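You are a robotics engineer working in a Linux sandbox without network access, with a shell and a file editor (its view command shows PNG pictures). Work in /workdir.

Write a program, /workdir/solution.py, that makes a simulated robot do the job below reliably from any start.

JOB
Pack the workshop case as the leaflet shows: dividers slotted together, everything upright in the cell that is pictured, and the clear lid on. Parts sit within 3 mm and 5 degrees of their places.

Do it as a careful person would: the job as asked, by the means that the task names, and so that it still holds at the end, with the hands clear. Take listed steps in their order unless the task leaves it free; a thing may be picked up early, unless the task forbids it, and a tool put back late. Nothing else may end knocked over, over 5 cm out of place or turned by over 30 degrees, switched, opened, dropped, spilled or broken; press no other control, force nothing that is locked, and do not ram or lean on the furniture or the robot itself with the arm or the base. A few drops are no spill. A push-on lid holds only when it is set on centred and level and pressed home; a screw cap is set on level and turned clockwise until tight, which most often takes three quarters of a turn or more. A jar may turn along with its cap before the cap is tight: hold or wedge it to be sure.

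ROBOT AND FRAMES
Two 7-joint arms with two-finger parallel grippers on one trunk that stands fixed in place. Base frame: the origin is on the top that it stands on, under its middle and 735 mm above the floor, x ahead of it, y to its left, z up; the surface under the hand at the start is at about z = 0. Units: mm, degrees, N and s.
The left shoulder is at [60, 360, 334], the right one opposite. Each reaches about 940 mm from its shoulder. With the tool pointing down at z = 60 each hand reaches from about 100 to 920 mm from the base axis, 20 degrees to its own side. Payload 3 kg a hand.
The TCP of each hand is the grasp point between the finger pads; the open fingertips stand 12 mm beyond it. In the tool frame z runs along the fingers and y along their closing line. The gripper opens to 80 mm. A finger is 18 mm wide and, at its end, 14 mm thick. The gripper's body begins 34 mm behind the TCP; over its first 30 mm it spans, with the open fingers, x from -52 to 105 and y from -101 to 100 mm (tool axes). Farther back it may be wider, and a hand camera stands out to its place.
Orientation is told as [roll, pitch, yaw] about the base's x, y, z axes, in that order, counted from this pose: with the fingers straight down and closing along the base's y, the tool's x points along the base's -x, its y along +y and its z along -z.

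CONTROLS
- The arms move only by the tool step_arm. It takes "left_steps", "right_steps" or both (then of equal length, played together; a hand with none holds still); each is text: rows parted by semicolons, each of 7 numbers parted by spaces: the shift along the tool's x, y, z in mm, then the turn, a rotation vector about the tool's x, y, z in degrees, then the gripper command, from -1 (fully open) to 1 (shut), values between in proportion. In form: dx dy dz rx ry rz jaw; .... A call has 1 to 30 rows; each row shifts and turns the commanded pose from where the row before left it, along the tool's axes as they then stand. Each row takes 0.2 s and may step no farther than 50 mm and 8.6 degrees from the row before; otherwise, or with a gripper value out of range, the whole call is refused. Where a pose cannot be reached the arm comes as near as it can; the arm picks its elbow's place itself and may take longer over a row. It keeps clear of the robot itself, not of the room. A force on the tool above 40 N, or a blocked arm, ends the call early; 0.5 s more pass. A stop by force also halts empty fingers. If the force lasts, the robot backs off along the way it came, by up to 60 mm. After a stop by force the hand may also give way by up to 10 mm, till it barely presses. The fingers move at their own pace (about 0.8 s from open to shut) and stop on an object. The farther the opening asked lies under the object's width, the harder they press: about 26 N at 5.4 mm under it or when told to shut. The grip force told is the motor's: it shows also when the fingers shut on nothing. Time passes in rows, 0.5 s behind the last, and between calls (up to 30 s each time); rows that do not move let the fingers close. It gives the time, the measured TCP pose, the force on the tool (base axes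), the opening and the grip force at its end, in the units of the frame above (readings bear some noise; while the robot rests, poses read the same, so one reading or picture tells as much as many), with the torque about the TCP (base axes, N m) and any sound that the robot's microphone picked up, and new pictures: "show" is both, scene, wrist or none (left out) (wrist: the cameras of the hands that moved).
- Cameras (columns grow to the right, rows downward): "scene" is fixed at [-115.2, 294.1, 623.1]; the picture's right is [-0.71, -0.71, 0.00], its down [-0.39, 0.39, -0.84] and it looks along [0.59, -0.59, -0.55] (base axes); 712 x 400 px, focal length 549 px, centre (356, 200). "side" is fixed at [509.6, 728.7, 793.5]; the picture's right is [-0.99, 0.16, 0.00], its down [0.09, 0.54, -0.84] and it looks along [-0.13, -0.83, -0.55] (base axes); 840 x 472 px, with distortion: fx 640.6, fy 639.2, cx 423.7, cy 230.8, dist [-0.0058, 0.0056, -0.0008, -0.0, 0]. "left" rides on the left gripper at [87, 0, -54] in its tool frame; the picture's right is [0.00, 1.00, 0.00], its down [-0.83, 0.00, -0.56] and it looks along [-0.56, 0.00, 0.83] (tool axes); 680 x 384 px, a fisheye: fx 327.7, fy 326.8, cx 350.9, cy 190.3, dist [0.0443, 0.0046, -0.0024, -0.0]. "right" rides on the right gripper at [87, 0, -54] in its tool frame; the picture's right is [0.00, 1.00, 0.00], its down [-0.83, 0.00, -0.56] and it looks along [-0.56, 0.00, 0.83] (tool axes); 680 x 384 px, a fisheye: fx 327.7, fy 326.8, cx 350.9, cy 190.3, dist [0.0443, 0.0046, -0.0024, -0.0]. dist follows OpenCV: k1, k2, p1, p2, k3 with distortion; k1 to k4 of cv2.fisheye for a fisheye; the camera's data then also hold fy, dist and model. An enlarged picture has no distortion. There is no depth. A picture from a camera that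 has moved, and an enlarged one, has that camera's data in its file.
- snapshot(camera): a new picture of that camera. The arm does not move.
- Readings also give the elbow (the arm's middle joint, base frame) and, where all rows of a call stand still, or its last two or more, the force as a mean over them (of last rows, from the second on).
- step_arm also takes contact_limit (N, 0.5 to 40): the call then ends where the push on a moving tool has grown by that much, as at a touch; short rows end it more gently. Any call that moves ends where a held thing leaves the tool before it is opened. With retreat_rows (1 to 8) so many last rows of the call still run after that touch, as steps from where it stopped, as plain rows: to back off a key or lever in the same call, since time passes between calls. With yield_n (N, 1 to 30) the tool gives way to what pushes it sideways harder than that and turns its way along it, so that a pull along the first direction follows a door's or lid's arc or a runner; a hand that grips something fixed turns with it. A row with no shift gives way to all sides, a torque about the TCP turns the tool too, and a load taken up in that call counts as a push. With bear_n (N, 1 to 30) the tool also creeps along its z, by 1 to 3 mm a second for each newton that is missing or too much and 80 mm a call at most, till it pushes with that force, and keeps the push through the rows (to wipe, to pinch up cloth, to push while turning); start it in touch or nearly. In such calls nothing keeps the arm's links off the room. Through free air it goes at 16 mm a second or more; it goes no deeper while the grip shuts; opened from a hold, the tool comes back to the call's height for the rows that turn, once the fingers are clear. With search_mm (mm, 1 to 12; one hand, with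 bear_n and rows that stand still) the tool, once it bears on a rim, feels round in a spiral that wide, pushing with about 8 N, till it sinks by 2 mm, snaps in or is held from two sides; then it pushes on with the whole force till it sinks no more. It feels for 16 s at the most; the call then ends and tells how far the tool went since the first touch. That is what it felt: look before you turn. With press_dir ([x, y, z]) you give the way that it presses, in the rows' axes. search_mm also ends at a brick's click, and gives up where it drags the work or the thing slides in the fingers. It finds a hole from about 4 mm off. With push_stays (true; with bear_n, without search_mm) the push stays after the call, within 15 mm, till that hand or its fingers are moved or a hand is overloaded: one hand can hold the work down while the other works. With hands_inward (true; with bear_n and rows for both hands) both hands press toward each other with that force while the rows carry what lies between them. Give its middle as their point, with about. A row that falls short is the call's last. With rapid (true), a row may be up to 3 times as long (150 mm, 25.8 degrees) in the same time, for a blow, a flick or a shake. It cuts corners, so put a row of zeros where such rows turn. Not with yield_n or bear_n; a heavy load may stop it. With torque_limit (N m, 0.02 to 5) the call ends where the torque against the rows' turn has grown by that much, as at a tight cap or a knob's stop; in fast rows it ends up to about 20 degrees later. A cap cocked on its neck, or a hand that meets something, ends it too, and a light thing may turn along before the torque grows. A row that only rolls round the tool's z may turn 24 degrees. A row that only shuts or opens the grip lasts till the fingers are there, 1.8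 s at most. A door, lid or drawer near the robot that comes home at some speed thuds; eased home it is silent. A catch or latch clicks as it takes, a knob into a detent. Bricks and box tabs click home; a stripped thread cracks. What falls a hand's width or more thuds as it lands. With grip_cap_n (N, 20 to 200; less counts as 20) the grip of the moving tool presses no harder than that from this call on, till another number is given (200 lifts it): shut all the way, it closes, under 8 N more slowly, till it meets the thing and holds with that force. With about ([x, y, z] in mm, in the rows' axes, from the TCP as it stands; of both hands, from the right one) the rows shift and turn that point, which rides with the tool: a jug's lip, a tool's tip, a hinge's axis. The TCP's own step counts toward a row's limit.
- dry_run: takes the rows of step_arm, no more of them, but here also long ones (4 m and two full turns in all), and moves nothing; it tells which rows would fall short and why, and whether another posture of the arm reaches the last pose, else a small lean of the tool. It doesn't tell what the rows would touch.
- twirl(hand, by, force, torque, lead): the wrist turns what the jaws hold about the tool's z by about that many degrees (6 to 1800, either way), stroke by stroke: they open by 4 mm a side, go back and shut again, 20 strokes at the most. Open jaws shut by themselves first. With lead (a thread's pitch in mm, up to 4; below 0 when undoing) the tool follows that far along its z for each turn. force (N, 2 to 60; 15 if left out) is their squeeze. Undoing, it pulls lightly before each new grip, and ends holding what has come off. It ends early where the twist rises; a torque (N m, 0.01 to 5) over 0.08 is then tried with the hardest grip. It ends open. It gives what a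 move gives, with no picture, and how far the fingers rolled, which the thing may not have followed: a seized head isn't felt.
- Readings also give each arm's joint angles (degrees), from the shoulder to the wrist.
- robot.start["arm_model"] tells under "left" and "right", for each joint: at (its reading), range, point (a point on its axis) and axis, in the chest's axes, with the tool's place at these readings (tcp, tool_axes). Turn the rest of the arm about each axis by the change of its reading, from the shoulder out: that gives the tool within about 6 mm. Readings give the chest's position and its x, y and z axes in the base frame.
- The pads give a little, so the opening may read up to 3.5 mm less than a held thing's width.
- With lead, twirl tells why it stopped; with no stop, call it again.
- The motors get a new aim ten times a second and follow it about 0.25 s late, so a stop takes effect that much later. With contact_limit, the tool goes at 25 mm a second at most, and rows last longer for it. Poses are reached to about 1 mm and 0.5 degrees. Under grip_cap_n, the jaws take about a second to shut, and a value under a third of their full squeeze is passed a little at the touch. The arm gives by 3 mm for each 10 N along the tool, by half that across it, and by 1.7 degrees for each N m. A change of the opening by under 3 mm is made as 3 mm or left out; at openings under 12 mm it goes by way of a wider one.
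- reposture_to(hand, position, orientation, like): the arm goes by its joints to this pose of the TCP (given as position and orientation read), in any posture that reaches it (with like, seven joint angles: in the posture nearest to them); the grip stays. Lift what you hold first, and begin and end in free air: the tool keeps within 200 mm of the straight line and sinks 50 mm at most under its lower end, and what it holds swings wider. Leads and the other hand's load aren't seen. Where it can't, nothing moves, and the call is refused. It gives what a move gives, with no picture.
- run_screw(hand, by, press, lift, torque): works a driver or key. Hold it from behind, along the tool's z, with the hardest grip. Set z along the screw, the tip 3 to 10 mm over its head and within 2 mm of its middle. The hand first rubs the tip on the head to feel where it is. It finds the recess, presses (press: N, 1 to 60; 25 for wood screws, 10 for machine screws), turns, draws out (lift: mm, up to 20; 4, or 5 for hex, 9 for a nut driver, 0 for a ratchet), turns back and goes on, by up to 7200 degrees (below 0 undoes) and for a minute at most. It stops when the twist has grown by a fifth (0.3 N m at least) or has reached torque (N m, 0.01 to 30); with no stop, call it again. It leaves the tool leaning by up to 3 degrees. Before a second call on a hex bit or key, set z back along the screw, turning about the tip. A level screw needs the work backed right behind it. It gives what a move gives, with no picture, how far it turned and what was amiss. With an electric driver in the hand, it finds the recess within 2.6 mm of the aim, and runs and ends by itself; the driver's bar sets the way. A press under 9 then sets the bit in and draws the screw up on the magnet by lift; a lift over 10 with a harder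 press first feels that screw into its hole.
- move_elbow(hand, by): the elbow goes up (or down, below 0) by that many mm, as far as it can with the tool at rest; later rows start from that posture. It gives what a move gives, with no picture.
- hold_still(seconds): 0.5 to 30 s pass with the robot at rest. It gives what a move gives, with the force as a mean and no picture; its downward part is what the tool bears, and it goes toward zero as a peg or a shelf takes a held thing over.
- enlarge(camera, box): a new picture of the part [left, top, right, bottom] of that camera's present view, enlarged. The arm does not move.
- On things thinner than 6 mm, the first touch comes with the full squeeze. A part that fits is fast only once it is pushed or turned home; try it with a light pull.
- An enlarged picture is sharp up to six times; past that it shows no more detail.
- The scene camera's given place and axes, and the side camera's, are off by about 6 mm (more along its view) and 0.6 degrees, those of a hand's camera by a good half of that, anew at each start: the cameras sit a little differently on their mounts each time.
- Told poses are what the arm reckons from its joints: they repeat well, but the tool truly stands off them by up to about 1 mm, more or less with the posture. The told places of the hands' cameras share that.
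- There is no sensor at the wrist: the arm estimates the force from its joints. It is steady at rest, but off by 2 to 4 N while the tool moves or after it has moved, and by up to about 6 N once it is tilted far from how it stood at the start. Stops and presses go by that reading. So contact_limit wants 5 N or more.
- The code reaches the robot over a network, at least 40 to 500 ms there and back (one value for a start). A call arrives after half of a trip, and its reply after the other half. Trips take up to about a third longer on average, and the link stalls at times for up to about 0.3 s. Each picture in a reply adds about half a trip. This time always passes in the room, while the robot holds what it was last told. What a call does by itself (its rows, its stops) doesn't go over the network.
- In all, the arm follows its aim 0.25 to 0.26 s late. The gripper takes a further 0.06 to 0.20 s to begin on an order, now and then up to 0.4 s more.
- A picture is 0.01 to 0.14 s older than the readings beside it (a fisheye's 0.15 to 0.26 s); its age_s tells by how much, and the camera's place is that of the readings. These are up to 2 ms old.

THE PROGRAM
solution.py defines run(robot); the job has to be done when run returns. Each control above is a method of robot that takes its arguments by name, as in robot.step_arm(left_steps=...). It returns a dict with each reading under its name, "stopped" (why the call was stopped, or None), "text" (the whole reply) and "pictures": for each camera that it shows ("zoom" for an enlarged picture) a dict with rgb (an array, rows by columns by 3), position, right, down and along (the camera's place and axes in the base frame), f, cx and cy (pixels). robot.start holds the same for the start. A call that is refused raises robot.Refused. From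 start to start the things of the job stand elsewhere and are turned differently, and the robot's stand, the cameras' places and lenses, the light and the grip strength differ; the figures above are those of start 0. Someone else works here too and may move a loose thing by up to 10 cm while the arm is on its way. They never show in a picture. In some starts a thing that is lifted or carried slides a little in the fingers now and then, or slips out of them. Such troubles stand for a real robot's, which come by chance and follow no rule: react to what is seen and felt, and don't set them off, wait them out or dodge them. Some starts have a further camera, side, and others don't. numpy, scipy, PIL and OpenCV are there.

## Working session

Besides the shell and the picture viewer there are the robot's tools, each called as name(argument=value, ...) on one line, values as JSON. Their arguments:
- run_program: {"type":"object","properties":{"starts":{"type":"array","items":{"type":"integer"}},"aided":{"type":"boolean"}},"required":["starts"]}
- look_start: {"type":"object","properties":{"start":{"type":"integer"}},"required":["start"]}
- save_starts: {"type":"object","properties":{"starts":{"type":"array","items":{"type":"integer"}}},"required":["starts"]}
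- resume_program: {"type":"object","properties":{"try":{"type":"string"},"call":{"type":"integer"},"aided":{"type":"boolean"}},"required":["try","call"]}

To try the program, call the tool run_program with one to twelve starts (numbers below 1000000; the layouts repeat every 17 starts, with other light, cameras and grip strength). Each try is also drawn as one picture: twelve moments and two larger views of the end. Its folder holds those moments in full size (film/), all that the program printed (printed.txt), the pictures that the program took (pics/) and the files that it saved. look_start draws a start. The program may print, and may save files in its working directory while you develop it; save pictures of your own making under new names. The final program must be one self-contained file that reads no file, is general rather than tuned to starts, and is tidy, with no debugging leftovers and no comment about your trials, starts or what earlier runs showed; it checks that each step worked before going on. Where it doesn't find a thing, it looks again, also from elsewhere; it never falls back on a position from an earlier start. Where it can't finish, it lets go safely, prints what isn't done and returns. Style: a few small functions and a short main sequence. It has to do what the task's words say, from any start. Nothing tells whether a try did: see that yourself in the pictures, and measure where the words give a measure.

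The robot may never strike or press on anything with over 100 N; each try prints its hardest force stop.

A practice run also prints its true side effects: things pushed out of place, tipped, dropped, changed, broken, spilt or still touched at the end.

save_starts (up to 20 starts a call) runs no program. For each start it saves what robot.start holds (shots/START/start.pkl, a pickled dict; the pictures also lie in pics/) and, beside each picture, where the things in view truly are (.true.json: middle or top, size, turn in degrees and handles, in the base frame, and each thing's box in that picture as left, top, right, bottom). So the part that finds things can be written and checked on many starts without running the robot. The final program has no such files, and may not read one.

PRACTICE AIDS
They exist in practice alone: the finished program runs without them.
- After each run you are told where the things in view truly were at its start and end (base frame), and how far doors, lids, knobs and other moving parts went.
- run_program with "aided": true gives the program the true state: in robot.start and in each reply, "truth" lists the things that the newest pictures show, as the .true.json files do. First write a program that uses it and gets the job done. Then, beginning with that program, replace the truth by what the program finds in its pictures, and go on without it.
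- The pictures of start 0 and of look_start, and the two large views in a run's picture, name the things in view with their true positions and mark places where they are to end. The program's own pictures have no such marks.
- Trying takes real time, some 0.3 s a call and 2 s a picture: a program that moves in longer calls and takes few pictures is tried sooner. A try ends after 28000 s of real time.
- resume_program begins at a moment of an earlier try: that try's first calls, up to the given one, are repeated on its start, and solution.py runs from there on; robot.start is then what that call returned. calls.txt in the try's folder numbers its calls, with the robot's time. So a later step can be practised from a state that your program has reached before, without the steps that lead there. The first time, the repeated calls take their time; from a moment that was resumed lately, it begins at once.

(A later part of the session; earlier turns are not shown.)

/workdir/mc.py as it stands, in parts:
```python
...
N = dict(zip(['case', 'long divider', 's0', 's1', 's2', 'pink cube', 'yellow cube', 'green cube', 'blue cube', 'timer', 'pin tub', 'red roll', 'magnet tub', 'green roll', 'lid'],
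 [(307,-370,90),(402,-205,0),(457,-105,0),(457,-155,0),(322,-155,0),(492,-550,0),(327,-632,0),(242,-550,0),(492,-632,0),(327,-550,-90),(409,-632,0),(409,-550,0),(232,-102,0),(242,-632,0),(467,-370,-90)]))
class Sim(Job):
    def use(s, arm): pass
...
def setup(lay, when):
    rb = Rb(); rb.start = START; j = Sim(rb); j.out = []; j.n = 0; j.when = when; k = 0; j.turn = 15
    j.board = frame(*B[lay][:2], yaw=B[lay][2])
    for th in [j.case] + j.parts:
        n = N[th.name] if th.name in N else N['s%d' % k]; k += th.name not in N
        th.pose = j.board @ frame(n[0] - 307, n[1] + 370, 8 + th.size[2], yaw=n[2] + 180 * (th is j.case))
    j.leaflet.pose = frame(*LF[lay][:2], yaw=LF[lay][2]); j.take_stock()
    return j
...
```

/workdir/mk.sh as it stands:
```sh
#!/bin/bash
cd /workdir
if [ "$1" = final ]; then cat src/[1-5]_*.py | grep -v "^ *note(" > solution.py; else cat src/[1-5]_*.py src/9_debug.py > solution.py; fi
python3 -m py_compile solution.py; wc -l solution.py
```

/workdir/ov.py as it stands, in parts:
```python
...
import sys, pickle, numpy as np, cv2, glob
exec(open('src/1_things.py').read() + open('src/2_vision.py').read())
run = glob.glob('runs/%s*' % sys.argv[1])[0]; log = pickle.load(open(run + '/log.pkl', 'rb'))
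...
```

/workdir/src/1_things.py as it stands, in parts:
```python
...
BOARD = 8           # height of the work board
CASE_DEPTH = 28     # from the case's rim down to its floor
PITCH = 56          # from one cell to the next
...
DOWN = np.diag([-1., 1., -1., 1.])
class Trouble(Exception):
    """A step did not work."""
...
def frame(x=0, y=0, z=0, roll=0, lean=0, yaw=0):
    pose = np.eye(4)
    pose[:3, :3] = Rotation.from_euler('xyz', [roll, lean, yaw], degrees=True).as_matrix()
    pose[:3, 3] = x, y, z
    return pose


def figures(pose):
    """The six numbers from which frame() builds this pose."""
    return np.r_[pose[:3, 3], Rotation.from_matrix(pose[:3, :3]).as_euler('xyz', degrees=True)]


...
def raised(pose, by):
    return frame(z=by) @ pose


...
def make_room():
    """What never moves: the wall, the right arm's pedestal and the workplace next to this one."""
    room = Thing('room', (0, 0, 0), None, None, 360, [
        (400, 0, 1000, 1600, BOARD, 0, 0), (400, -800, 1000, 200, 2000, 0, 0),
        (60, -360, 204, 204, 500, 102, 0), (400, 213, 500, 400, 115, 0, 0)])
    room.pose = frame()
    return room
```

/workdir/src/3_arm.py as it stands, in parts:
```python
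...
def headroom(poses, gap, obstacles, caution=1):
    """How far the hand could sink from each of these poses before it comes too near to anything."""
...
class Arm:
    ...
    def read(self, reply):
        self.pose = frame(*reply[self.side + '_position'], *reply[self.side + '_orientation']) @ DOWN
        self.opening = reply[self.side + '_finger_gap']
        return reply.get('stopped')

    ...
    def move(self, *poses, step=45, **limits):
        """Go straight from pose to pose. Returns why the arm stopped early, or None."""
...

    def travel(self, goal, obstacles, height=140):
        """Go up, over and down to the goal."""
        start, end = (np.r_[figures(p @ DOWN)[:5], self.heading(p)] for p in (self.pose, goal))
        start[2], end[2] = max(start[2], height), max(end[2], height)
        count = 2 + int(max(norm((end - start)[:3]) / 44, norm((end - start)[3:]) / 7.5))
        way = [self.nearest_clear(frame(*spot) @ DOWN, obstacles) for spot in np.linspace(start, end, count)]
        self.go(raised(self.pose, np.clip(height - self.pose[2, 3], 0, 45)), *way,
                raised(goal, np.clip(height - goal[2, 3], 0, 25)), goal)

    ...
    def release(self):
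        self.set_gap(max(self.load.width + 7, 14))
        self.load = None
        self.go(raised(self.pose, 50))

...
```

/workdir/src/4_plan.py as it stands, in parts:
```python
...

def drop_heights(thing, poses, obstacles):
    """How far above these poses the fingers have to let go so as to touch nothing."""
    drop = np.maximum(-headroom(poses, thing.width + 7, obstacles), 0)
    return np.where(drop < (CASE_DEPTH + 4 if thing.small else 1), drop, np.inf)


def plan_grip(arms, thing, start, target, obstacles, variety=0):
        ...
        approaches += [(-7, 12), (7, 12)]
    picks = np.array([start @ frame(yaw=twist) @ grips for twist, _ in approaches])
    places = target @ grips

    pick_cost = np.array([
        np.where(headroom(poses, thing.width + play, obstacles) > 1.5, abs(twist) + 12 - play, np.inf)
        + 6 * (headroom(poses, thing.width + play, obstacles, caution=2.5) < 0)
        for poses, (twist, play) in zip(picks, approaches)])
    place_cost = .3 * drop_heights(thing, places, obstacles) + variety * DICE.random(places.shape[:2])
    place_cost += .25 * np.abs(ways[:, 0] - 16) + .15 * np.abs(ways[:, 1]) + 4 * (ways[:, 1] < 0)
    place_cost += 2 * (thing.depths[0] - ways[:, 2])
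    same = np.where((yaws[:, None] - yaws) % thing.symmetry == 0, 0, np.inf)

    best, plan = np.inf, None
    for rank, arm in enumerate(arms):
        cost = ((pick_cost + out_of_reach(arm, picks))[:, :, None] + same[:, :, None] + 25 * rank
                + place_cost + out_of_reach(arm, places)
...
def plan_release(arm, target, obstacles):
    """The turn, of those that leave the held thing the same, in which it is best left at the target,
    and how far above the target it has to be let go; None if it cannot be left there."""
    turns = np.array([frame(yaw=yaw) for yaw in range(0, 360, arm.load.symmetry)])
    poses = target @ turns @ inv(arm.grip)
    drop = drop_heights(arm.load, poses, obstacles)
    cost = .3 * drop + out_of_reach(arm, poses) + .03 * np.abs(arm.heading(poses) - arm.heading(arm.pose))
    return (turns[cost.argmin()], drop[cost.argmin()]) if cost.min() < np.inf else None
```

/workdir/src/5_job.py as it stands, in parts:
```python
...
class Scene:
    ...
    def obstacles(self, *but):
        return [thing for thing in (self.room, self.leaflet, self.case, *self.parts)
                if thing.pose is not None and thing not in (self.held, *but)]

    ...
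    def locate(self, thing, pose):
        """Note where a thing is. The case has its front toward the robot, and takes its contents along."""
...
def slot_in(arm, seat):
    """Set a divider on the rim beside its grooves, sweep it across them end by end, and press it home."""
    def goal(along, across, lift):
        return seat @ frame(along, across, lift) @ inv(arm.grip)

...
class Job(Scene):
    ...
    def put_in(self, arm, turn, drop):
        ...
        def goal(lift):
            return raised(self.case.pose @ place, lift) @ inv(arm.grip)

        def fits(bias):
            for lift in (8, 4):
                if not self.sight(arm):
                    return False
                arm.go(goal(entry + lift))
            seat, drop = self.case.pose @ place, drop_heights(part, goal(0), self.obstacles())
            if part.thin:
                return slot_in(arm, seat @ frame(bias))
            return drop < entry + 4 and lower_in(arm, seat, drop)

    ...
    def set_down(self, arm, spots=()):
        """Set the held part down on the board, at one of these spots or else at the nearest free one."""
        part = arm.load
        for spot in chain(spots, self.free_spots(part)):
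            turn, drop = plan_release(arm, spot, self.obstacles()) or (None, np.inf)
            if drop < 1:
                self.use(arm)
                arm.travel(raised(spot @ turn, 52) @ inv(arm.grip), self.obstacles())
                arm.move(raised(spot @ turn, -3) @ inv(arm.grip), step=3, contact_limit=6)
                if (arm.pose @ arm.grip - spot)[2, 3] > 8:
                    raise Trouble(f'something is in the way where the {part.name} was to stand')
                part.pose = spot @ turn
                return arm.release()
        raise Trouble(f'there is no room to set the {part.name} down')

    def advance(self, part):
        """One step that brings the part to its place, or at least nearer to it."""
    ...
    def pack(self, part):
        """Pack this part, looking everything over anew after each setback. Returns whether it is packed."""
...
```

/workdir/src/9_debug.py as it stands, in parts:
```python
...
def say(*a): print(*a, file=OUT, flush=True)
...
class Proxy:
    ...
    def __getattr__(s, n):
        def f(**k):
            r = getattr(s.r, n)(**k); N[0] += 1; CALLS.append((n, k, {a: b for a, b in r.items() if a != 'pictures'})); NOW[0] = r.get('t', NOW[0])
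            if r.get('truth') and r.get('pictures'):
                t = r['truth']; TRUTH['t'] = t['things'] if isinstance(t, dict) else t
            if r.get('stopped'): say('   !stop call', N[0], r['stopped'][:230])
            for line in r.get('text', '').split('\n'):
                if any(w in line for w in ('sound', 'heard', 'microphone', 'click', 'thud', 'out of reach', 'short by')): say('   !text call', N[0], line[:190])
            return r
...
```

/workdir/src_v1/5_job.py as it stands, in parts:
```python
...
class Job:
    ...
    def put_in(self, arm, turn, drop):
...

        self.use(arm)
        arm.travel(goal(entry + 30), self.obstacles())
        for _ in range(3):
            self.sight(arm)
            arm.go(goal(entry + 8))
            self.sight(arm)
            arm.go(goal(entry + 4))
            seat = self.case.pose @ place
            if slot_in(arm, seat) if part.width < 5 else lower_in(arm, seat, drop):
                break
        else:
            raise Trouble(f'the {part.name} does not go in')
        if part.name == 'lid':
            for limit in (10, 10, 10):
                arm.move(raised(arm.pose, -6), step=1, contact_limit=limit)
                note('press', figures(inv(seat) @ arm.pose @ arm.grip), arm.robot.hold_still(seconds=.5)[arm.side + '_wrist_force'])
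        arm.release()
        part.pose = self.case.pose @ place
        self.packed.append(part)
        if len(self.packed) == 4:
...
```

resume_program(try="025_start1", call=298)

```text
start 1: the program ran to its end; ended at 537 s after 19 calls; force stops 0; side effects: none; picture: runs/026_start1/film.png
truly, at the start (base frame, mm): workshop case middle [250.0, -363.0, 25.0], turned -89.0 degrees; long divider middle [343.0, -197.0, 22.0], turned 1.0 degrees; short divider middle [397.0, -146.0, 22.0], turned 1.0 degrees; short divider middle [396.0, -96.0, 22.0], turned 1.0 degrees; short divider middle [262.0, -148.0, 22.0], turned 1.0 degrees; pink note cube middle [437.0, -541.0, 31.0], turned -89.0 degrees; yellow note cube middle [273.0, -625.0, 31.0], turned -89.0 degrees; green note cube middle [187.0, -544.0, 31.0], turned -89.0 degrees; blue note cube middle [438.0, -623.0, 31.0], turned -89.0 degrees; pin tub middle [355.0, -624.0, 31.0], turned -89.0 degrees; timer middle [272.0, -543.0, 28.0], turned -89.0 degrees; magnet tub middle [171.0, -96.0, 31.0], turned -89.0 degrees; red sticker roll middle [354.0, -542.0, 19.0], turned -89.0 degrees; green sticker roll middle [188.0, -626.0, 19.0], turned -89.0 degrees; clear lid middle [410.0, -361.0, 37.0], turned -89.0 degrees; blue ink cartridge middle [487.0, 15.0, 60.0], turned -90.0 degrees
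truly, at the end (base frame, mm): workshop case middle [272.0, -365.0, 25.0], turned -87.0 degrees; long divider middle [273.0, -366.0, 28.0], turned -87.0 degrees; short divider middle [270.0, -309.0, 28.0], turned 3.0 degrees; short divider middle [272.0, -365.0, 28.0], turned 2.0 degrees; short divider middle [276.0, -421.0, 28.0], turned 2.0 degrees; pink note cube middle [296.0, -280.0, 37.0], turned -88.0 degrees; yellow note cube middle [300.0, -337.0, 37.0], turned -178.0 degrees; green note cube middle [302.0, -392.0, 37.0], turned -87.0 degrees; blue note cube middle [304.0, -449.0, 37.0], turned 93.0 degrees; pin tub middle [241.0, -282.0, 37.0], turned -117.0 degrees; timer middle [272.0, -543.0, 28.0], turned -89.0 degrees; magnet tub middle [172.0, -96.0, 31.0], turned -89.0 degrees; red sticker roll middle [354.0, -542.0, 19.0], turned -89.0 degrees; green sticker roll middle [188.0, -626.0, 19.0], turned -89.0 degrees; clear lid middle [410.0, -361.0, 37.0], turned -89.0 degrees; green work board middle [310.0, -362.0, 9.0], turned -89.0 degrees
.  111.] [-0. 35. 32.] [ 115. -414.  652.] [-105.   15.  126.  168.  -19.   59.    9.] None head pan, tilt: [-33.7, 61.0]
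elbow 510.2 [ 241. -283.  111.] [-0. 35. 32.] [ 102. -384.  657.] [-121.   12.  144.  168.  -13.   57.    4.] None head pan, tilt: [-33.7, 61.0]
step 512.0 [ 399. -370.  230.] [ 0. 20. -0.] [  54. -453.  647.] [-134.   23.  133.  149.  -16.   69.   13.] None head pan, tilt: [-33.7, 61.0]
elbow 513.3 [ 399. -370.  231.] [-0. 20.  0.] [  53. -428.  653.] [-144.   20.  142.  149.  -12.   68.    9.] None head pan, tilt: [-33.7, 61.0]
step 515.5 [ 271. -544.  139.] [ 0. 32. -0.] [  35. -474.  639.] [-144.   21.  109.  158.  -38.   66.   -2.] None head pan, tilt: [-33.7, 61.0]
elbow 516.7 [ 271. -543.  139.] [ 0. 32. -0.] [  49. -453.  647.] [-150.   16.  115.  158.  -34.   64.   -6.] None head pan, tilt: [-33.7, 61.0]
step 518.8 [ 400. -370.  229.] [ 0. 20.  0.] [  55. -472.  641.] [-128.   25.  127.  149.  -19.   70.   16.] None head pan, tilt: [-33.7, 61.0]
repost 523.7 [ 400. -370.  230.] [-0. 20.  0.] [  53. -361.  661.] [ -0. -16.  -1. 150.  -1.  66.  -1.] None head pan, tilt: [-33.7, 61.0]
step 525.8 [ 270. -543.  140.] [ 1. 32.  0.] [  87. -392.  658.] [-17.  -8. -16. 159. -21.  59. -16.] None head pan, tilt: [-33.7, 61.0]
step 526.7 [ 272. -544.   99.] [-0. 32.  0.] [ 130. -405.  650.] [-17.   0. -16. 159. -22.  50. -14.] None head pan, tilt: [-33.7, 61.0]
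elbow 527.8 [ 271. -544.   99.] [-0. 32.  0.] [ 130. -405.  650.] [-17.   0. -16. 159. -22.  50. -14.] None head pan, tilt: [-33.7, 61.0]
step 528.8 [ 271. -543.  140.] [-0. 32.  0.] [  85. -391.  658.] [-17.  -8. -16. 159. -22.  58. -15.] None head pan, tilt: [-33.7, 61.0]
step 530.5 [ 245. -339.  140.] [-0. 32. -0.] [  23. -362.  659.] [  4. -21.   0. 172.   3.  61.   2.] None head pan, tilt: [-33.7, 61.0]
step 531.6 [ 244. -339.  100.] [ 0. 32. -0.] [  80. -358.  660.] [  4. -11.   0. 172.   4.  51.   2.] None head pan, tilt: [-33.7, 61.0]
elbow 532.7 [ 243. -339.  100.] [ 0. 32. -0.] [  80. -358.  660.] [  4. -11.   0. 173.   4.  51.   2.] None head pan, tilt: [-33.7, 61.0]
step 533.7 [ 244. -339.  140.] [ 0. 32. -0.] [  22. -362.  658.] [  4. -21.   0. 172.   3.  61.   2.] None head pan, tilt: [-33.7, 61.0]
step 535.6 [ 354. -541.  140.] [ 0. 32.  0.] [ 150. -399.  646.] [-12.   3. -13. 146. -15.  62. -15.] None head pan, tilt: [-33.7, 61.0]
step 536.8 [ 354. -540.   87.] [-0. 32.  0.] [ 193. -409.  628.] [-13.  11. -13. 146. -14.  53. -14.] None head pan, tilt: [-33.7, 61.0]
```

```bash
cd /workdir && python3 - <<'EOF'
import re
p='src/3_arm.py'; s=open(p).read()
s=s.replace("""        self.opening = reply[self.side + '_finger_gap']
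""","""        self.opening, self.joints = reply[self.side + '_finger_gap'], reply[self.side + '_joint angles']
""")
s=s.replace('''    def travel(self, goal, obstacles, height=140):
        """Go up, over and down to the goal."""
''','''    def raise_elbow(self, obstacles):
        """Bring an elbow that has swung sideways back over the line from the shoulder to the wrist."""
        self.travel(frame(*self.open_air, lean=20) @ DOWN, obstacles)
        self.read(self.robot.reposture_to(hand=self.side, position=self.open_air.tolist(), orientation=[0, 20, 0],
                                          like=[0, -15, 0, 148, 0, 66, 0]))

    def travel(self, goal, obstacles, height=140):
        """Go up, over and down to the goal; toward the wall, with the elbow upright."""
        if self.side == 'right' and goal[1, 3] < WALL + 250 and abs(self.joints[2]) > 30:
            self.raise_elbow(obstacles)
''')
open(p,'w').write(s)
p='src/1_things.py'; s=open(p).read()
s=s.replace("""CASE_DEPTH = 28 ""","""WALL = -700         # y of the wall to the right
CASE_DEPTH = 28 """)
s=s.replace("(400, -800, 1000, 200, 2000, 0, 0)","(400, WALL - 100, 1000, 200, 2000, 0, 0)")
open(p,'w').write(s)
p='src/9_debug.py'; s=open(p).read()
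s=s.replace("'out of reach', 'short by')","'out of reach', 'short by', 'leant', 'struck', 'lean on')")
s=s.replace("            if r.get('stopped'): say(","            if n == 'reposture_to' or (r.get('right_elbow') and r['right_elbow'][1] < -525 and n == 'step_arm'): say('   !elbow call', N[0], n, r['right_elbow'], r['right_joint angles'])\n            if r.get('stopped'): say(")
open(p,'w').write(s)
EOF
./mk.sh; cat v/mc1.txt; pkill -f mc.py; cat > m5.py <<'EOF'
from mc import *
import mc
for pos, when in (((269,-333,-93), 0), ((284,-283,-89), 1)):
    j = setup(0, -5)
    for p in j.parts[:7]: j.pack(p)
    if when: j.pack(j.parts[7]) if False else None
    j.locate(j.case, frame(pos[0], pos[1], 42, yaw=pos[2]))
    b = j.parts[7]; j.out = []
    for k in range(8):
        t0 = time.time()
        try: j.advance(b)
        except Trouble as t: print(t)
        print(j.out[-1:], figures(b.pose)[[0,1,5]].round(), '%.0fs' % (time.time() - t0))
        if b in j.packed: break
EOF
OMP_NUM_THREADS=1 timeout 500 python3 m5.py
```

```text
1126 solution.py
5 L 0 False ['<case to [ 269. -333.  -93.]>→-273 d0'] ['blue cu r ψ-93 θ0→ASIDE[ 497. -631.]', 'blue cu r ψ-93 θ0→ASIDE[ 497. -631.]', 'FAIL '] 375s
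7 L 0 False ['<case to [ 284. -283.  -89.]>→ASIDE[ 496. -620.]'] ['blue cu r ψ-89 θ4→ASIDE[ 496. -620.]', 'blue cu r ψ-89 θ4→ASIDE[ 496. -620.]', 'FAIL case moved\n'] 313s
14 L 0 False ['<case to [ 275. -374.  -91.]>'] ['blue cu r ψ-91 θ0→ASIDE[ 497. -631.]', 'blue cu r ψ-91 θ0→ASIDE[ 497. -631.]', 'FAIL '] 376s
['blue cu r ψ-90 θ0→ASIDE[ 497. -631.]'] [ 497. -631.   -3.] 13s
['blue cu r ψ-93 θ0→ASIDE[ 497. -631.]'] [ 497. -631.   -3.] 12s
['blue cu r ψ-93 θ0→ASIDE[ 497. -631.]'] [ 497. -631.   -3.] 10s
['blue cu r ψ-93 θ0→ASIDE[ 497. -631.]'] [ 497. -631.   -3.] 10s
['blue cu r ψ-93 θ0→ASIDE[ 497. -631.]'] [ 497. -631.   -3.] 10s
['blue cu r ψ-93 θ0→ASIDE[ 497. -631.]'] [ 497. -631.   -3.] 11s
['blue cu r ψ-93 θ0→ASIDE[ 497. -631.]'] [ 497. -631.   -3.] 11s
['blue cu r ψ-93 θ0→ASIDE[ 497. -631.]'] [ 497. -631.   -3.] 11s
['blue cu r ψ-90 θ0→ASIDE[ 496. -632.]'] [ 496. -632.    1.] 12s
['blue cu r ψ-89 θ0→ASIDE[ 496. -632.]'] [ 496. -632.    1.] 12s
['blue cu r ψ-89 θ0→ASIDE[ 496. -632.]'] [ 496. -632.    1.] 12s
['blue cu r ψ-89 θ0→ASIDE[ 496. -632.]'] [ 496. -632.    1.] 12s
['blue cu r ψ-89 θ0→ASIDE[ 496. -632.]'] [ 496. -632.    1.] 12s
['blue cu r ψ-89 θ0→ASIDE[ 496. -632.]'] [ 496. -632.    1.] 11s
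['blue cu r ψ-89 θ0→ASIDE[ 496. -632.]'] [ 496. -632.    1.] 11s
['blue cu r ψ-89 θ0→ASIDE[ 496. -632.]'] [ 496. -632.    1.] 11s
```

```bash
cd /workdir && python3 - <<'EOF'
p='src/4_plan.py'; s=open(p).read()
s=s.replace('''def drop_heights(thing, poses, obstacles):
    """How far above these poses the fingers have to let go so as to touch nothing."""
    drop = np.maximum(-headroom(poses, thing.width + 7, obstacles), 0)
    return np.where(drop < (CASE_DEPTH + 4 if thing.small else 1), drop, np.inf)
''','''def drop_heights(thing, target, grips, obstacles):
    """How far above the target the fingers have to let go so as to touch nothing. Only a cell guides a part down."""
    drop = np.maximum(-headroom(target @ grips, thing.width + 7, obstacles), 0)
    guided = thing.small and target[2, 3] - thing.size[2] > BOARD + 4
    return np.where(drop < (CASE_DEPTH + 4 if guided else 1), drop, np.inf)
''')
s=s.replace("drop_heights(thing, places, obstacles) + variety","drop_heights(thing, target, grips, obstacles) + variety")
s=s.replace("drop = drop_heights(arm.load, poses, obstacles)","drop = drop_heights(arm.load, target, turns @ inv(arm.grip), obstacles)")
open(p,'w').write(s)
p='src/5_job.py'; s=open(p).read()
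s=s.replace("""            seat, drop = self.case.pose @ place, drop_heights(part, goal(0), self.obstacles())
            if part.thin:
                return slot_in(arm, seat @ frame(bias))
""","""            seat = self.case.pose @ place
            if part.thin:
                return slot_in(arm, seat @ frame(bias))
            drop = drop_heights(part, seat, inv(arm.grip), self.obstacles())
""")
s=s.replace("""            turn, drop = plan_release(arm, spot, self.obstacles()) or (None, np.inf)
            if drop < 1:
                self.use(arm)
                arm.travel(raised(spot @ turn, 52) @ inv(arm.grip), self.obstacles())
                arm.move(raised(spot @ turn, -3) @ inv(arm.grip), step=3, contact_limit=6)
                if (arm.pose @ arm.grip - spot)[2, 3] > 8:
                    raise Trouble(f'something is in the way where the {part.name} was to stand')
                part.pose = spot @ turn
                return arm.release()
""","""            if way := plan_release(arm, spot, self.obstacles()):
                part.pose = spot @ way[0]
                self.use(arm)
                arm.travel(raised(part.pose, 52) @ inv(arm.grip), self.obstacles())
                arm.move(raised(part.pose, -3) @ inv(arm.grip), step=3, contact_limit=6)
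                if (arm.pose @ arm.grip - spot)[2, 3] > 8:
                    raise Trouble(f'something is in the way where the {part.name} was to stand')
                return arm.release()
""")
open(p,'w').write(s)
EOF
./mk.sh; OMP_NUM_THREADS=1 timeout 500 python3 m5.py; (OMP_NUM_THREADS=1 nohup python3 mc.py 200 1 > v/mc1.txt 2>&1 &)
```

```text
1127 solution.py
['blue cu r ψ-90 θ0→ASIDE[ 473. -595.]'] [ 473. -595.   -3.] 11s
['blue cu r ψ4 θ16'] [ 473. -595.   -3.] 1s
['blue cu r ψ4 θ16→-3 d16'] [ 293. -418.   -3.] 0s
['blue cu r ψ-90 θ0→ASIDE[ 496. -584.]'] [ 496. -584.   91.] 11s
['blue cu r ψ1 θ16'] [ 496. -584.   91.] 0s
['blue cu r ψ1 θ16→1 d16'] [ 313. -366.   91.] 0s
```

run_program(starts=[1,6,7,8,11,14,15,16], aided=true)

```text
start 1: the program ran to its end; ended at 757 s after 472 calls; force stops 0; side effects: none; picture: runs/027_start1/film.png
truly, at the start (base frame, mm): workshop case middle [250.0, -363.0, 25.0], turned -89.0 degrees; long divider middle [343.0, -197.0, 22.0], turned 1.0 degrees; short divider middle [397.0, -146.0, 22.0], turned 1.0 degrees; short divider middle [396.0, -96.0, 22.0], turned 1.0 degrees; short divider middle [262.0, -148.0, 22.0], turned 1.0 degrees; pink note cube middle [437.0, -541.0, 31.0], turned -89.0 degrees; yellow note cube middle [273.0, -625.0, 31.0], turned -89.0 degrees; green note cube middle [187.0, -544.0, 31.0], turned -89.0 degrees; blue note cube middle [438.0, -623.0, 31.0], turned -89.0 degrees; pin tub middle [355.0, -624.0, 31.0], turned -89.0 degrees; timer middle [272.0, -543.0, 28.0], turned -89.0 degrees; magnet tub middle [171.0, -96.0, 31.0], turned -89.0 degrees; red sticker roll middle [354.0, -542.0, 19.0], turned -89.0 degrees; green sticker roll middle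 [188.0, -626.0, 19.0], turned -89.0 degrees; clear lid middle [410.0, -361.0, 37.0], turned -89.0 degrees; blue ink cartridge middle [487.0, 15.0, 60.0], turned -90.0 degrees
truly, at the end (base frame, mm): workshop case middle [272.0, -364.0, 25.0], turned -89.0 degrees; long divider middle [273.0, -364.0, 28.0], turned -89.0 degrees; short divider middle [272.0, -307.0, 28.0], turned 1.0 degrees; short divider middle [273.0, -419.0, 28.0], turned 1.0 degrees; short divider middle [273.0, -363.0, 28.0], turned 1.0 degrees; pink note cube middle [299.0, -279.0, 37.0], turned -89.0 degrees; yellow note cube middle [301.0, -335.0, 37.0], turned 180.0 degrees; green note cube middle [302.0, -390.0, 37.0], turned -90.0 degrees; blue note cube middle [302.0, -447.0, 37.0], turned 90.0 degrees; pin tub middle [243.0, -279.0, 37.0], turned -124.0 degrees; timer middle [244.0, -336.0, 34.0], turned -89.0 degrees; magnet tub middle [245.0, -448.0, 37.0], turned -90.0 degrees; red sticker roll middle [244.0, -392.0, 25.0], turned -89.0 degrees; green sticker roll middle [245.0, -391.0, 47.0], turned -89.0 degrees; clear lid middle [273.0, -364.0, 63.0], turned -89.0 degrees; red barrel middle [487.0, 265.0, 55.0], turned -90.0 degrees
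the right arm did not get where it should: stopped in row 1 (right hand): the held thing left the tool; the commanded pose is now the measured one
The case is packed and its lid is on.

start 6: the program ran to its end; ended at 608 s after 421 calls; force stops 0; side effects: none; picture: runs/027_start6/film.png
truly, at the start (base frame, mm): workshop case middle [307.0, -370.0, 25.0], turned -90.0 degrees; long divider middle [402.0, -205.0, 22.0], turned 0.0 degrees; short divider middle [457.0, -155.0, 22.0], turned 0.0 degrees; short divider middle [457.0, -105.0, 22.0], turned 0.0 degrees; short divider middle [322.0, -155.0, 22.0], turned 0.0 degrees; pink note cube middle [492.0, -550.0, 31.0], turned -90.0 degrees; yellow note cube middle [327.0, -632.0, 31.0], turned -90.0 degrees; green note cube middle [242.0, -550.0, 31.0], turned -90.0 degrees; blue note cube middle [492.0, -632.0, 31.0], turned -90.0 degrees; pin tub middle [409.0, -632.0, 31.0], turned -90.0 degrees; timer middle [327.0, -550.0, 28.0], turned -90.0 degrees; magnet tub middle [232.0, -102.0, 31.0], turned -90.0 degrees; red sticker roll middle [409.0, -550.0, 19.0], turned -90.0 degrees; green sticker roll middle [242.0, -632.0, 19.0], turned -90.0 degrees; clear lid middle [467.0, -370.0, 37.0], turned -90.0 degrees; blue ink cartridge middle [487.0, 15.0, 60.0], turned -90.0 degrees
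truly, at the end (base frame, mm): workshop case middle [306.0, -369.0, 25.0], turned -90.0 degrees; long divider middle [306.0, -369.0, 28.0], turned -90.0 degrees; short divider middle [307.0, -313.0, 28.0], turned 0.0 degrees; short divider middle [306.0, -425.0, 28.0], turned 0.0 degrees; short divider middle [306.0, -369.0, 28.0], turned 0.0 degrees; pink note cube middle [334.0, -285.0, 37.0], turned -90.0 degrees; yellow note cube middle [334.0, -341.0, 37.0], turned -90.0 degrees; green note cube middle [334.0, -397.0, 37.0], turned -91.0 degrees; blue note cube middle [333.0, -453.0, 37.0], turned 0.0 degrees; pin tub middle [278.0, -285.0, 37.0], turned -150.0 degrees; timer middle [278.0, -341.0, 34.0], turned -90.0 degrees; magnet tub middle [277.0, -452.0, 37.0], turned -94.0 degrees; red sticker roll middle [279.0, -397.0, 25.0], turned -90.0 degrees; green sticker roll middle [278.0, -397.0, 47.0], turned -116.0 degrees; clear lid middle [306.0, -369.0, 63.0], turned -90.0 degrees; red barrel middle [487.0, 265.0, 55.0], turned -90.0 degrees
The case is packed and its lid is on.

start 7: the program ran to its end; ended at 599 s after 344 calls; force stops 0; side effects: none; picture: runs/027_start7/film.png
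truly, at the start (base frame, mm): workshop case middle [307.0, -370.0, 25.0], turned -90.0 degrees; long divider middle [402.0, -205.0, 22.0], turned 0.0 degrees; short divider middle [457.0, -155.0, 22.0], turned 0.0 degrees; short divider middle [457.0, -105.0, 22.0], turned 0.0 degrees; short divider middle [322.0, -155.0, 22.0], turned 0.0 degrees; pink note cube middle [492.0, -550.0, 31.0], turned -90.0 degrees; yellow note cube middle [327.0, -632.0, 31.0], turned -90.0 degrees; green note cube middle [242.0, -550.0, 31.0], turned -90.0 degrees; blue note cube middle [492.0, -632.0, 31.0], turned -90.0 degrees; pin tub middle [409.0, -632.0, 31.0], turned -90.0 degrees; timer middle [327.0, -550.0, 28.0], turned -90.0 degrees; magnet tub middle [232.0, -102.0, 31.0], turned -90.0 degrees; red sticker roll middle [409.0, -550.0, 19.0], turned -90.0 degrees; green sticker roll middle [242.0, -632.0, 19.0], turned -90.0 degrees; clear lid middle [467.0, -370.0, 37.0], turned -90.0 degrees; blue ink cartridge middle [487.0, 15.0, 60.0], turned -90.0 degrees
truly, at the end (base frame, mm): workshop case middle [305.0, -370.0, 25.0], turned -90.0 degrees; long divider middle [305.0, -370.0, 28.0], turned -90.0 degrees; short divider middle [305.0, -313.0, 28.0], turned 0.0 degrees; short divider middle [306.0, -426.0, 28.0], turned 0.0 degrees; short divider middle [305.0, -370.0, 28.0], turned 0.0 degrees; pink note cube middle [332.0, -285.0, 37.0], turned -90.0 degrees; yellow note cube middle [334.0, -341.0, 37.0], turned -88.0 degrees; green note cube middle [337.0, -395.0, 62.0], turned -86.0 degrees; blue note cube middle [492.0, -632.0, 31.0], turned -90.0 degrees; pin tub middle [409.0, -632.0, 31.0], turned -90.0 degrees; timer middle [327.0, -550.0, 28.0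], turned -90.0 degrees; magnet tub middle [232.0, -102.0, 31.0], turned -90.0 degrees; red sticker roll middle [409.0, -550.0, 19.0], turned -90.0 degrees; green sticker roll middle [242.0, -632.0, 19.0], turned -90.0 degrees; clear lid middle [467.0, -370.0, 37.0], turned -90.0 degrees; red barrel middle [487.0, 265.0, 55.0], turned -90.0 degrees
the right arm did not get where it should: stopped in row 9 (right hand): the held thing left the tool; the commanded pose is now the measured one
the green cube is not where it was looked for
the green cube is not where it was looked for
the green cube is not where it was looked for
the green cube is not where it was looked for
the green cube is not where it was looked for
the green cube is not where it was looked for
the green cube is not where it was looked for
the green cube is not where it was looked for
the green cube is not where it was looked for
Not packed: green cube, blue cube, pin tub, timer, red roll, magnet tub, green roll, lid

start 8: the program ran to its end; ended at 643 s after 484 calls; force stops 0; side effects: none; picture: runs/027_start8/film.png
truly, at the start (base frame, mm): workshop case middle [307.0, -370.0, 25.0], turned -90.0 degrees; long divider middle [402.0, -205.0, 22.0], turned 0.0 degrees; short divider middle [457.0, -155.0, 22.0], turned 0.0 degrees; short divider middle [457.0, -105.0, 22.0], turned 0.0 degrees; short divider middle [322.0, -155.0, 22.0], turned 0.0 degrees; pink note cube middle [492.0, -550.0, 31.0], turned -90.0 degrees; yellow note cube middle [327.0, -632.0, 31.0], turned -90.0 degrees; green note cube middle [242.0, -550.0, 31.0], turned -90.0 degrees; blue note cube middle [492.0, -632.0, 31.0], turned -90.0 degrees; pin tub middle [409.0, -632.0,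 31.0], turned -90.0 degrees; timer middle [327.0, -550.0, 28.0], turned -90.0 degrees; magnet tub middle [232.0, -102.0, 31.0], turned -90.0 degrees; red sticker roll middle [409.0, -550.0, 19.0], turned -90.0 degrees; green sticker roll middle [242.0, -632.0, 19.0], turned -90.0 degrees; clear lid middle [467.0, -370.0, 37.0], turned -90.0 degrees; blue ink cartridge middle [487.0, 15.0, 60.0], turned -90.0 degrees
truly, at the end (base frame, mm): workshop case middle [307.0, -372.0, 25.0], turned -91.0 degrees; long divider middle [307.0, -372.0, 28.0], turned -91.0 degrees; short divider middle [307.0, -372.0, 28.0], turned 0.0 degrees; short divider middle [307.0, -428.0, 28.0], turned 0.0 degrees; short divider middle [308.0, -316.0, 28.0], turned 0.0 degrees; pink note cube middle [336.0, -288.0, 37.0], turned -91.0 degrees; yellow note cube middle [336.0, -343.0, 37.0], turned -90.0 degrees; green note cube middle [334.0, -401.0, 37.0], turned -91.0 degrees; blue note cube middle [334.0, -457.0, 37.0], turned -1.0 degrees; pin tub middle [280.0, -287.0, 37.0], turned -151.0 degrees; timer middle [279.0, -344.0, 34.0], turned -90.0 degrees; magnet tub middle [278.0, -456.0, 37.0], turned -98.0 degrees; red sticker roll middle [278.0, -400.0, 25.0], turned -91.0 degrees; green sticker roll middle [278.0, -400.0, 47.0], turned -117.0 degrees; clear lid middle [306.0, -372.0, 63.0], turned -91.0 degrees; red barrel middle [487.0, 265.0, 55.0], turned -90.0 degrees
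the magnet tub is not where it was looked for
the green roll does not go in
The case is packed and its lid is on.

start 11: the program ran to its end; ended at 731 s after 381 calls; force stops 0; side effects: none; picture: runs/027_start11/film.png
truly, at the start (base frame, mm): workshop case middle [307.0, -370.0, 25.0], turned -90.0 degrees; long divider middle [402.0, -205.0, 22.0], turned 0.0 degrees; short divider middle [457.0, -155.0, 22.0], turned 0.0 degrees; short divider middle [457.0, -105.0, 22.0], turned 0.0 degrees; short divider middle [322.0, -155.0, 22.0], turned 0.0 degrees; pink note cube middle [492.0, -550.0, 31.0], turned -90.0 degrees; yellow note cube middle [327.0, -632.0, 31.0], turned -90.0 degrees; green note cube middle [242.0, -550.0, 31.0], turned -90.0 degrees; blue note cube middle [492.0, -632.0, 31.0], turned -90.0 degrees; pin tub middle [409.0, -632.0, 31.0], turned -90.0 degrees; timer middle [327.0, -550.0, 28.0], turned -90.0 degrees; magnet tub middle [232.0, -102.0, 31.0], turned -90.0 degrees; red sticker roll middle [409.0, -550.0, 19.0], turned -90.0 degrees; green sticker roll middle [242.0, -632.0, 19.0], turned -90.0 degrees; clear lid middle [467.0, -370.0, 37.0], turned -90.0 degrees; blue ink cartridge middle [487.0, 15.0, 60.0], turned -90.0 degrees
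truly, at the end (base frame, mm): workshop case middle [305.0, -371.0, 25.0], turned -90.0 degrees; long divider middle [306.0, -371.0, 28.0], turned -90.0 degrees; short divider middle [306.0, -371.0, 28.0], turned 0.0 degrees; short divider middle [305.0, -427.0, 28.0], turned 0.0 degrees; short divider middle [306.0, -315.0, 28.0], turned 0.0 degrees; pink note cube middle [333.0, -287.0, 37.0], turned -90.0 degrees; yellow note cube middle [334.0, -343.0, 37.0], turned -90.0 degrees; green note cube middle [333.0, -399.0, 37.0], turned -90.0 degrees; blue note cube middle [349.0, -470.0, 65.0], turned -9.0 degrees; pin tub middle [409.0, -632.0, 31.0], turned -90.0 degrees; timer middle [327.0, -550.0, 28.0], turned -90.0 degrees; magnet tub middle [232.0, -102.0, 31.0], turned -90.0 degrees; red sticker roll middle [409.0, -550.0, 19.0], turned -90.0 degrees; green sticker roll middle [242.0, -632.0, 19.0], turned -90.0 degrees; clear lid middle [467.0, -370.0, 37.0], turned -90.0 degrees; red barrel middle [487.0, 265.0, 55.0], turned -90.0 degrees
the right arm did not get where it should: stopped in row 16 (right hand): the held thing left the tool; the commanded pose is now the measured one
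the blue cube has left the hand
the blue cube has been moved
the blue cube is not where it was looked for
the blue cube has been moved
the blue cube is not where it was looked for
the blue cube is not where it was looked for
the blue cube has been moved
the blue cube is not where it was looked for
the blue cube has been moved
Not packed: blue cube, pin tub, timer, red roll, magnet tub, green roll, lid

start 14: the program ran to its end; ended at 652 s after 420 calls; force stops 0; side effects: none; picture: runs/027_start14/film.png
truly, at the start (base frame, mm): workshop case middle [307.0, -370.0, 25.0], turned -90.0 degrees; long divider middle [402.0, -205.0, 22.0], turned 0.0 degrees; short divider middle [457.0, -155.0, 22.0], turned 0.0 degrees; short divider middle [457.0, -105.0, 22.0], turned 0.0 degrees; short divider middle [322.0, -155.0, 22.0], turned 0.0 degrees; pink note cube middle [492.0, -550.0, 31.0], turned -90.0 degrees; yellow note cube middle [327.0, -632.0, 31.0], turned -90.0 degrees; green note cube middle [242.0, -550.0, 31.0], turned -90.0 degrees; blue note cube middle [492.0, -632.0, 31.0], turned -90.0 degrees; pin tub middle [409.0, -632.0, 31.0], turned -90.0 degrees; timer middle [327.0, -550.0, 28.0], turned -90.0 degrees; magnet tub middle [232.0, -102.0, 31.0], turned -90.0 degrees; red sticker roll middle [409.0, -550.0, 19.0], turned -90.0 degrees; green sticker roll middle [242.0, -632.0, 19.0], turned -90.0 degrees; clear lid middle [467.0, -370.0, 37.0], turned -90.0 degrees; blue ink cartridge middle [487.0, 15.0, 60.0], turned -90.0 degrees
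truly, at the end (base frame, mm): workshop case middle [304.0, -370.0, 25.0], turned -91.0 degrees; long divider middle [304.0, -370.0, 28.0], turned -91.0 degrees; short divider middle [304.0, -370.0, 28.0], turned -1.0 degrees; short divider middle [303.0, -426.0, 28.0], turned -1.0 degrees; short divider middle [305.0, -314.0, 28.0], turned -1.0 degrees; pink note cube middle [334.0, -286.0, 37.0], turned -91.0 degrees; yellow note cube middle [332.0, -341.0, 37.0], turned -91.0 degrees; green note cube middle [333.0, -399.0, 37.0], turned -90.0 degrees; blue note cube middle [330.0, -455.0, 37.0], turned -1.0 degrees; pin tub middle [277.0, -285.0, 37.0], turned -121.0 degrees; timer middle [276.0, -340.0, 34.0], turned -91.0 degrees; magnet tub middle [275.0, -453.0, 37.0], turned -88.0 degrees; red sticker roll middle [276.0, -397.0, 25.0], turned -91.0 degrees; green sticker roll middle [277.0, -397.0, 47.0], turned -120.0 degrees; clear lid middle [304.0, -370.0, 63.0], turned -91.0 degrees; red barrel middle [487.0, 265.0, 55.0], turned -90.0 degrees
The case is packed and its lid is on.

start 15: the program ran to its end; ended at 751 s after 421 calls; force stops 0; side effects: none; picture: runs/027_start15/film.png
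truly, at the start (base frame, mm): workshop case middle [307.0, -370.0, 25.0], turned -90.0 degrees; long divider middle [402.0, -205.0, 22.0], turned 0.0 degrees; short divider middle [457.0, -155.0, 22.0], turned 0.0 degrees; short divider middle [457.0, -105.0, 22.0], turned 0.0 degrees; short divider middle [322.0, -155.0, 22.0], turned 0.0 degrees; pink note cube middle [492.0, -550.0, 31.0], turned -90.0 degrees; yellow note cube middle [327.0, -632.0, 31.0], turned -90.0 degrees; green note cube middle [242.0, -550.0, 31.0], turned -90.0 degrees; blue note cube middle [492.0, -632.0, 31.0], turned -90.0 degrees; pin tub middle [409.0, -632.0, 31.0], turned -90.0 degrees; timer middle [327.0, -550.0, 28.0], turned -90.0 degrees; magnet tub middle [232.0, -102.0, 31.0], turned -90.0 degrees; red sticker roll middle [409.0, -550.0, 19.0], turned -90.0 degrees; green sticker roll middle [242.0, -632.0, 19.0], turned -90.0 degrees; clear lid middle [467.0, -370.0, 37.0], turned -90.0 degrees; blue ink cartridge middle [487.0, 15.0, 60.0], turned -90.0 degrees
truly, at the end (base frame, mm): workshop case middle [305.0, -371.0, 25.0], turned -91.0 degrees; long divider middle [305.0, -371.0, 28.0], turned -91.0 degrees; short divider middle [306.0, -371.0, 28.0], turned -1.0 degrees; short divider middle [305.0, -427.0, 28.0], turned -1.0 degrees; short divider middle [307.0, -315.0, 28.0], turned -1.0 degrees; pink note cube middle [334.0, -287.0, 37.0], turned -91.0 degrees; yellow note cube middle [334.0, -344.0, 37.0], turned -91.0 degrees; green note cube middle [334.0, -399.0, 37.0], turned -90.0 degrees; blue note cube middle [332.0, -455.0, 37.0], turned -1.0 degrees; pin tub middle [279.0, -286.0, 37.0], turned -151.0 degrees; timer middle [277.0, -342.0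, 34.0], turned -91.0 degrees; magnet tub middle [276.0, -456.0, 37.0], turned -97.0 degrees; red sticker roll middle [278.0, -399.0, 25.0], turned -90.0 degrees; green sticker roll middle [278.0, -398.0, 47.0], turned -118.0 degrees; clear lid middle [305.0, -371.0, 63.0], turned -91.0 degrees; red barrel middle [487.0, 265.0, 55.0], turned -90.0 degrees
The case is packed and its lid is on.

start 16: the program ran to its end; ended at 604 s after 421 calls; force stops 0; side effects: none; picture: runs/027_start16/film.png
truly, at the start (base frame, mm): workshop case middle [307.0, -370.0, 25.0], turned -90.0 degrees; long divider middle [402.0, -205.0, 22.0], turned 0.0 degrees; short divider middle [457.0, -155.0, 22.0], turned 0.0 degrees; short divider middle [457.0, -105.0, 22.0], turned 0.0 degrees; short divider middle [322.0, -155.0, 22.0], turned 0.0 degrees; pink note cube middle [492.0, -550.0, 31.0], turned -90.0 degrees; yellow note cube middle [327.0, -632.0, 31.0], turned -90.0 degrees; green note cube middle [242.0, -550.0, 31.0], turned -90.0 degrees; blue note cube middle [492.0, -632.0, 31.0], turned -90.0 degrees; pin tub middle [409.0, -632.0, 31.0], turned -90.0 degrees; timer middle [327.0, -550.0, 28.0], turned -90.0 degrees; magnet tub middle [232.0, -102.0, 31.0], turned -90.0 degrees; red sticker roll middle [409.0, -550.0, 19.0], turned -90.0 degrees; green sticker roll middle [242.0, -632.0, 19.0], turned -90.0 degrees; clear lid middle [467.0, -370.0, 37.0], turned -90.0 degrees; blue ink cartridge middle [487.0, 15.0, 60.0], turned -90.0 degrees
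truly, at the end (base frame, mm): workshop case middle [304.0, -374.0, 25.0], turned -90.0 degrees; long divider middle [304.0, -374.0, 28.0], turned -90.0 degrees; short divider middle [305.0, -318.0, 28.0], turned 0.0 degrees; short divider middle [305.0, -430.0, 28.0], turned 0.0 degrees; short divider middle [305.0, -374.0, 28.0], turned 0.0 degrees; pink note cube middle [332.0, -291.0, 37.0], turned -90.0 degrees; yellow note cube middle [332.0, -346.0, 37.0], turned -90.0 degrees; green note cube middle [332.0, -402.0, 37.0], turned -90.0 degrees; blue note cube middle [332.0, -458.0, 37.0], turned 1.0 degrees; pin tub middle [275.0, -290.0, 37.0], turned -134.0 degrees; timer middle [276.0, -346.0, 34.0], turned -89.0 degrees; magnet tub middle [275.0, -458.0, 37.0], turned -92.0 degrees; red sticker roll middle [276.0, -402.0, 25.0], turned -90.0 degrees; green sticker roll middle [276.0, -401.0, 47.0], turned -116.0 degrees; clear lid middle [305.0, -373.0, 63.0], turned -90.0 degrees; red barrel middle [487.0, 265.0, 55.0], turned -90.0 degrees
The case is packed and its lid is on.
```

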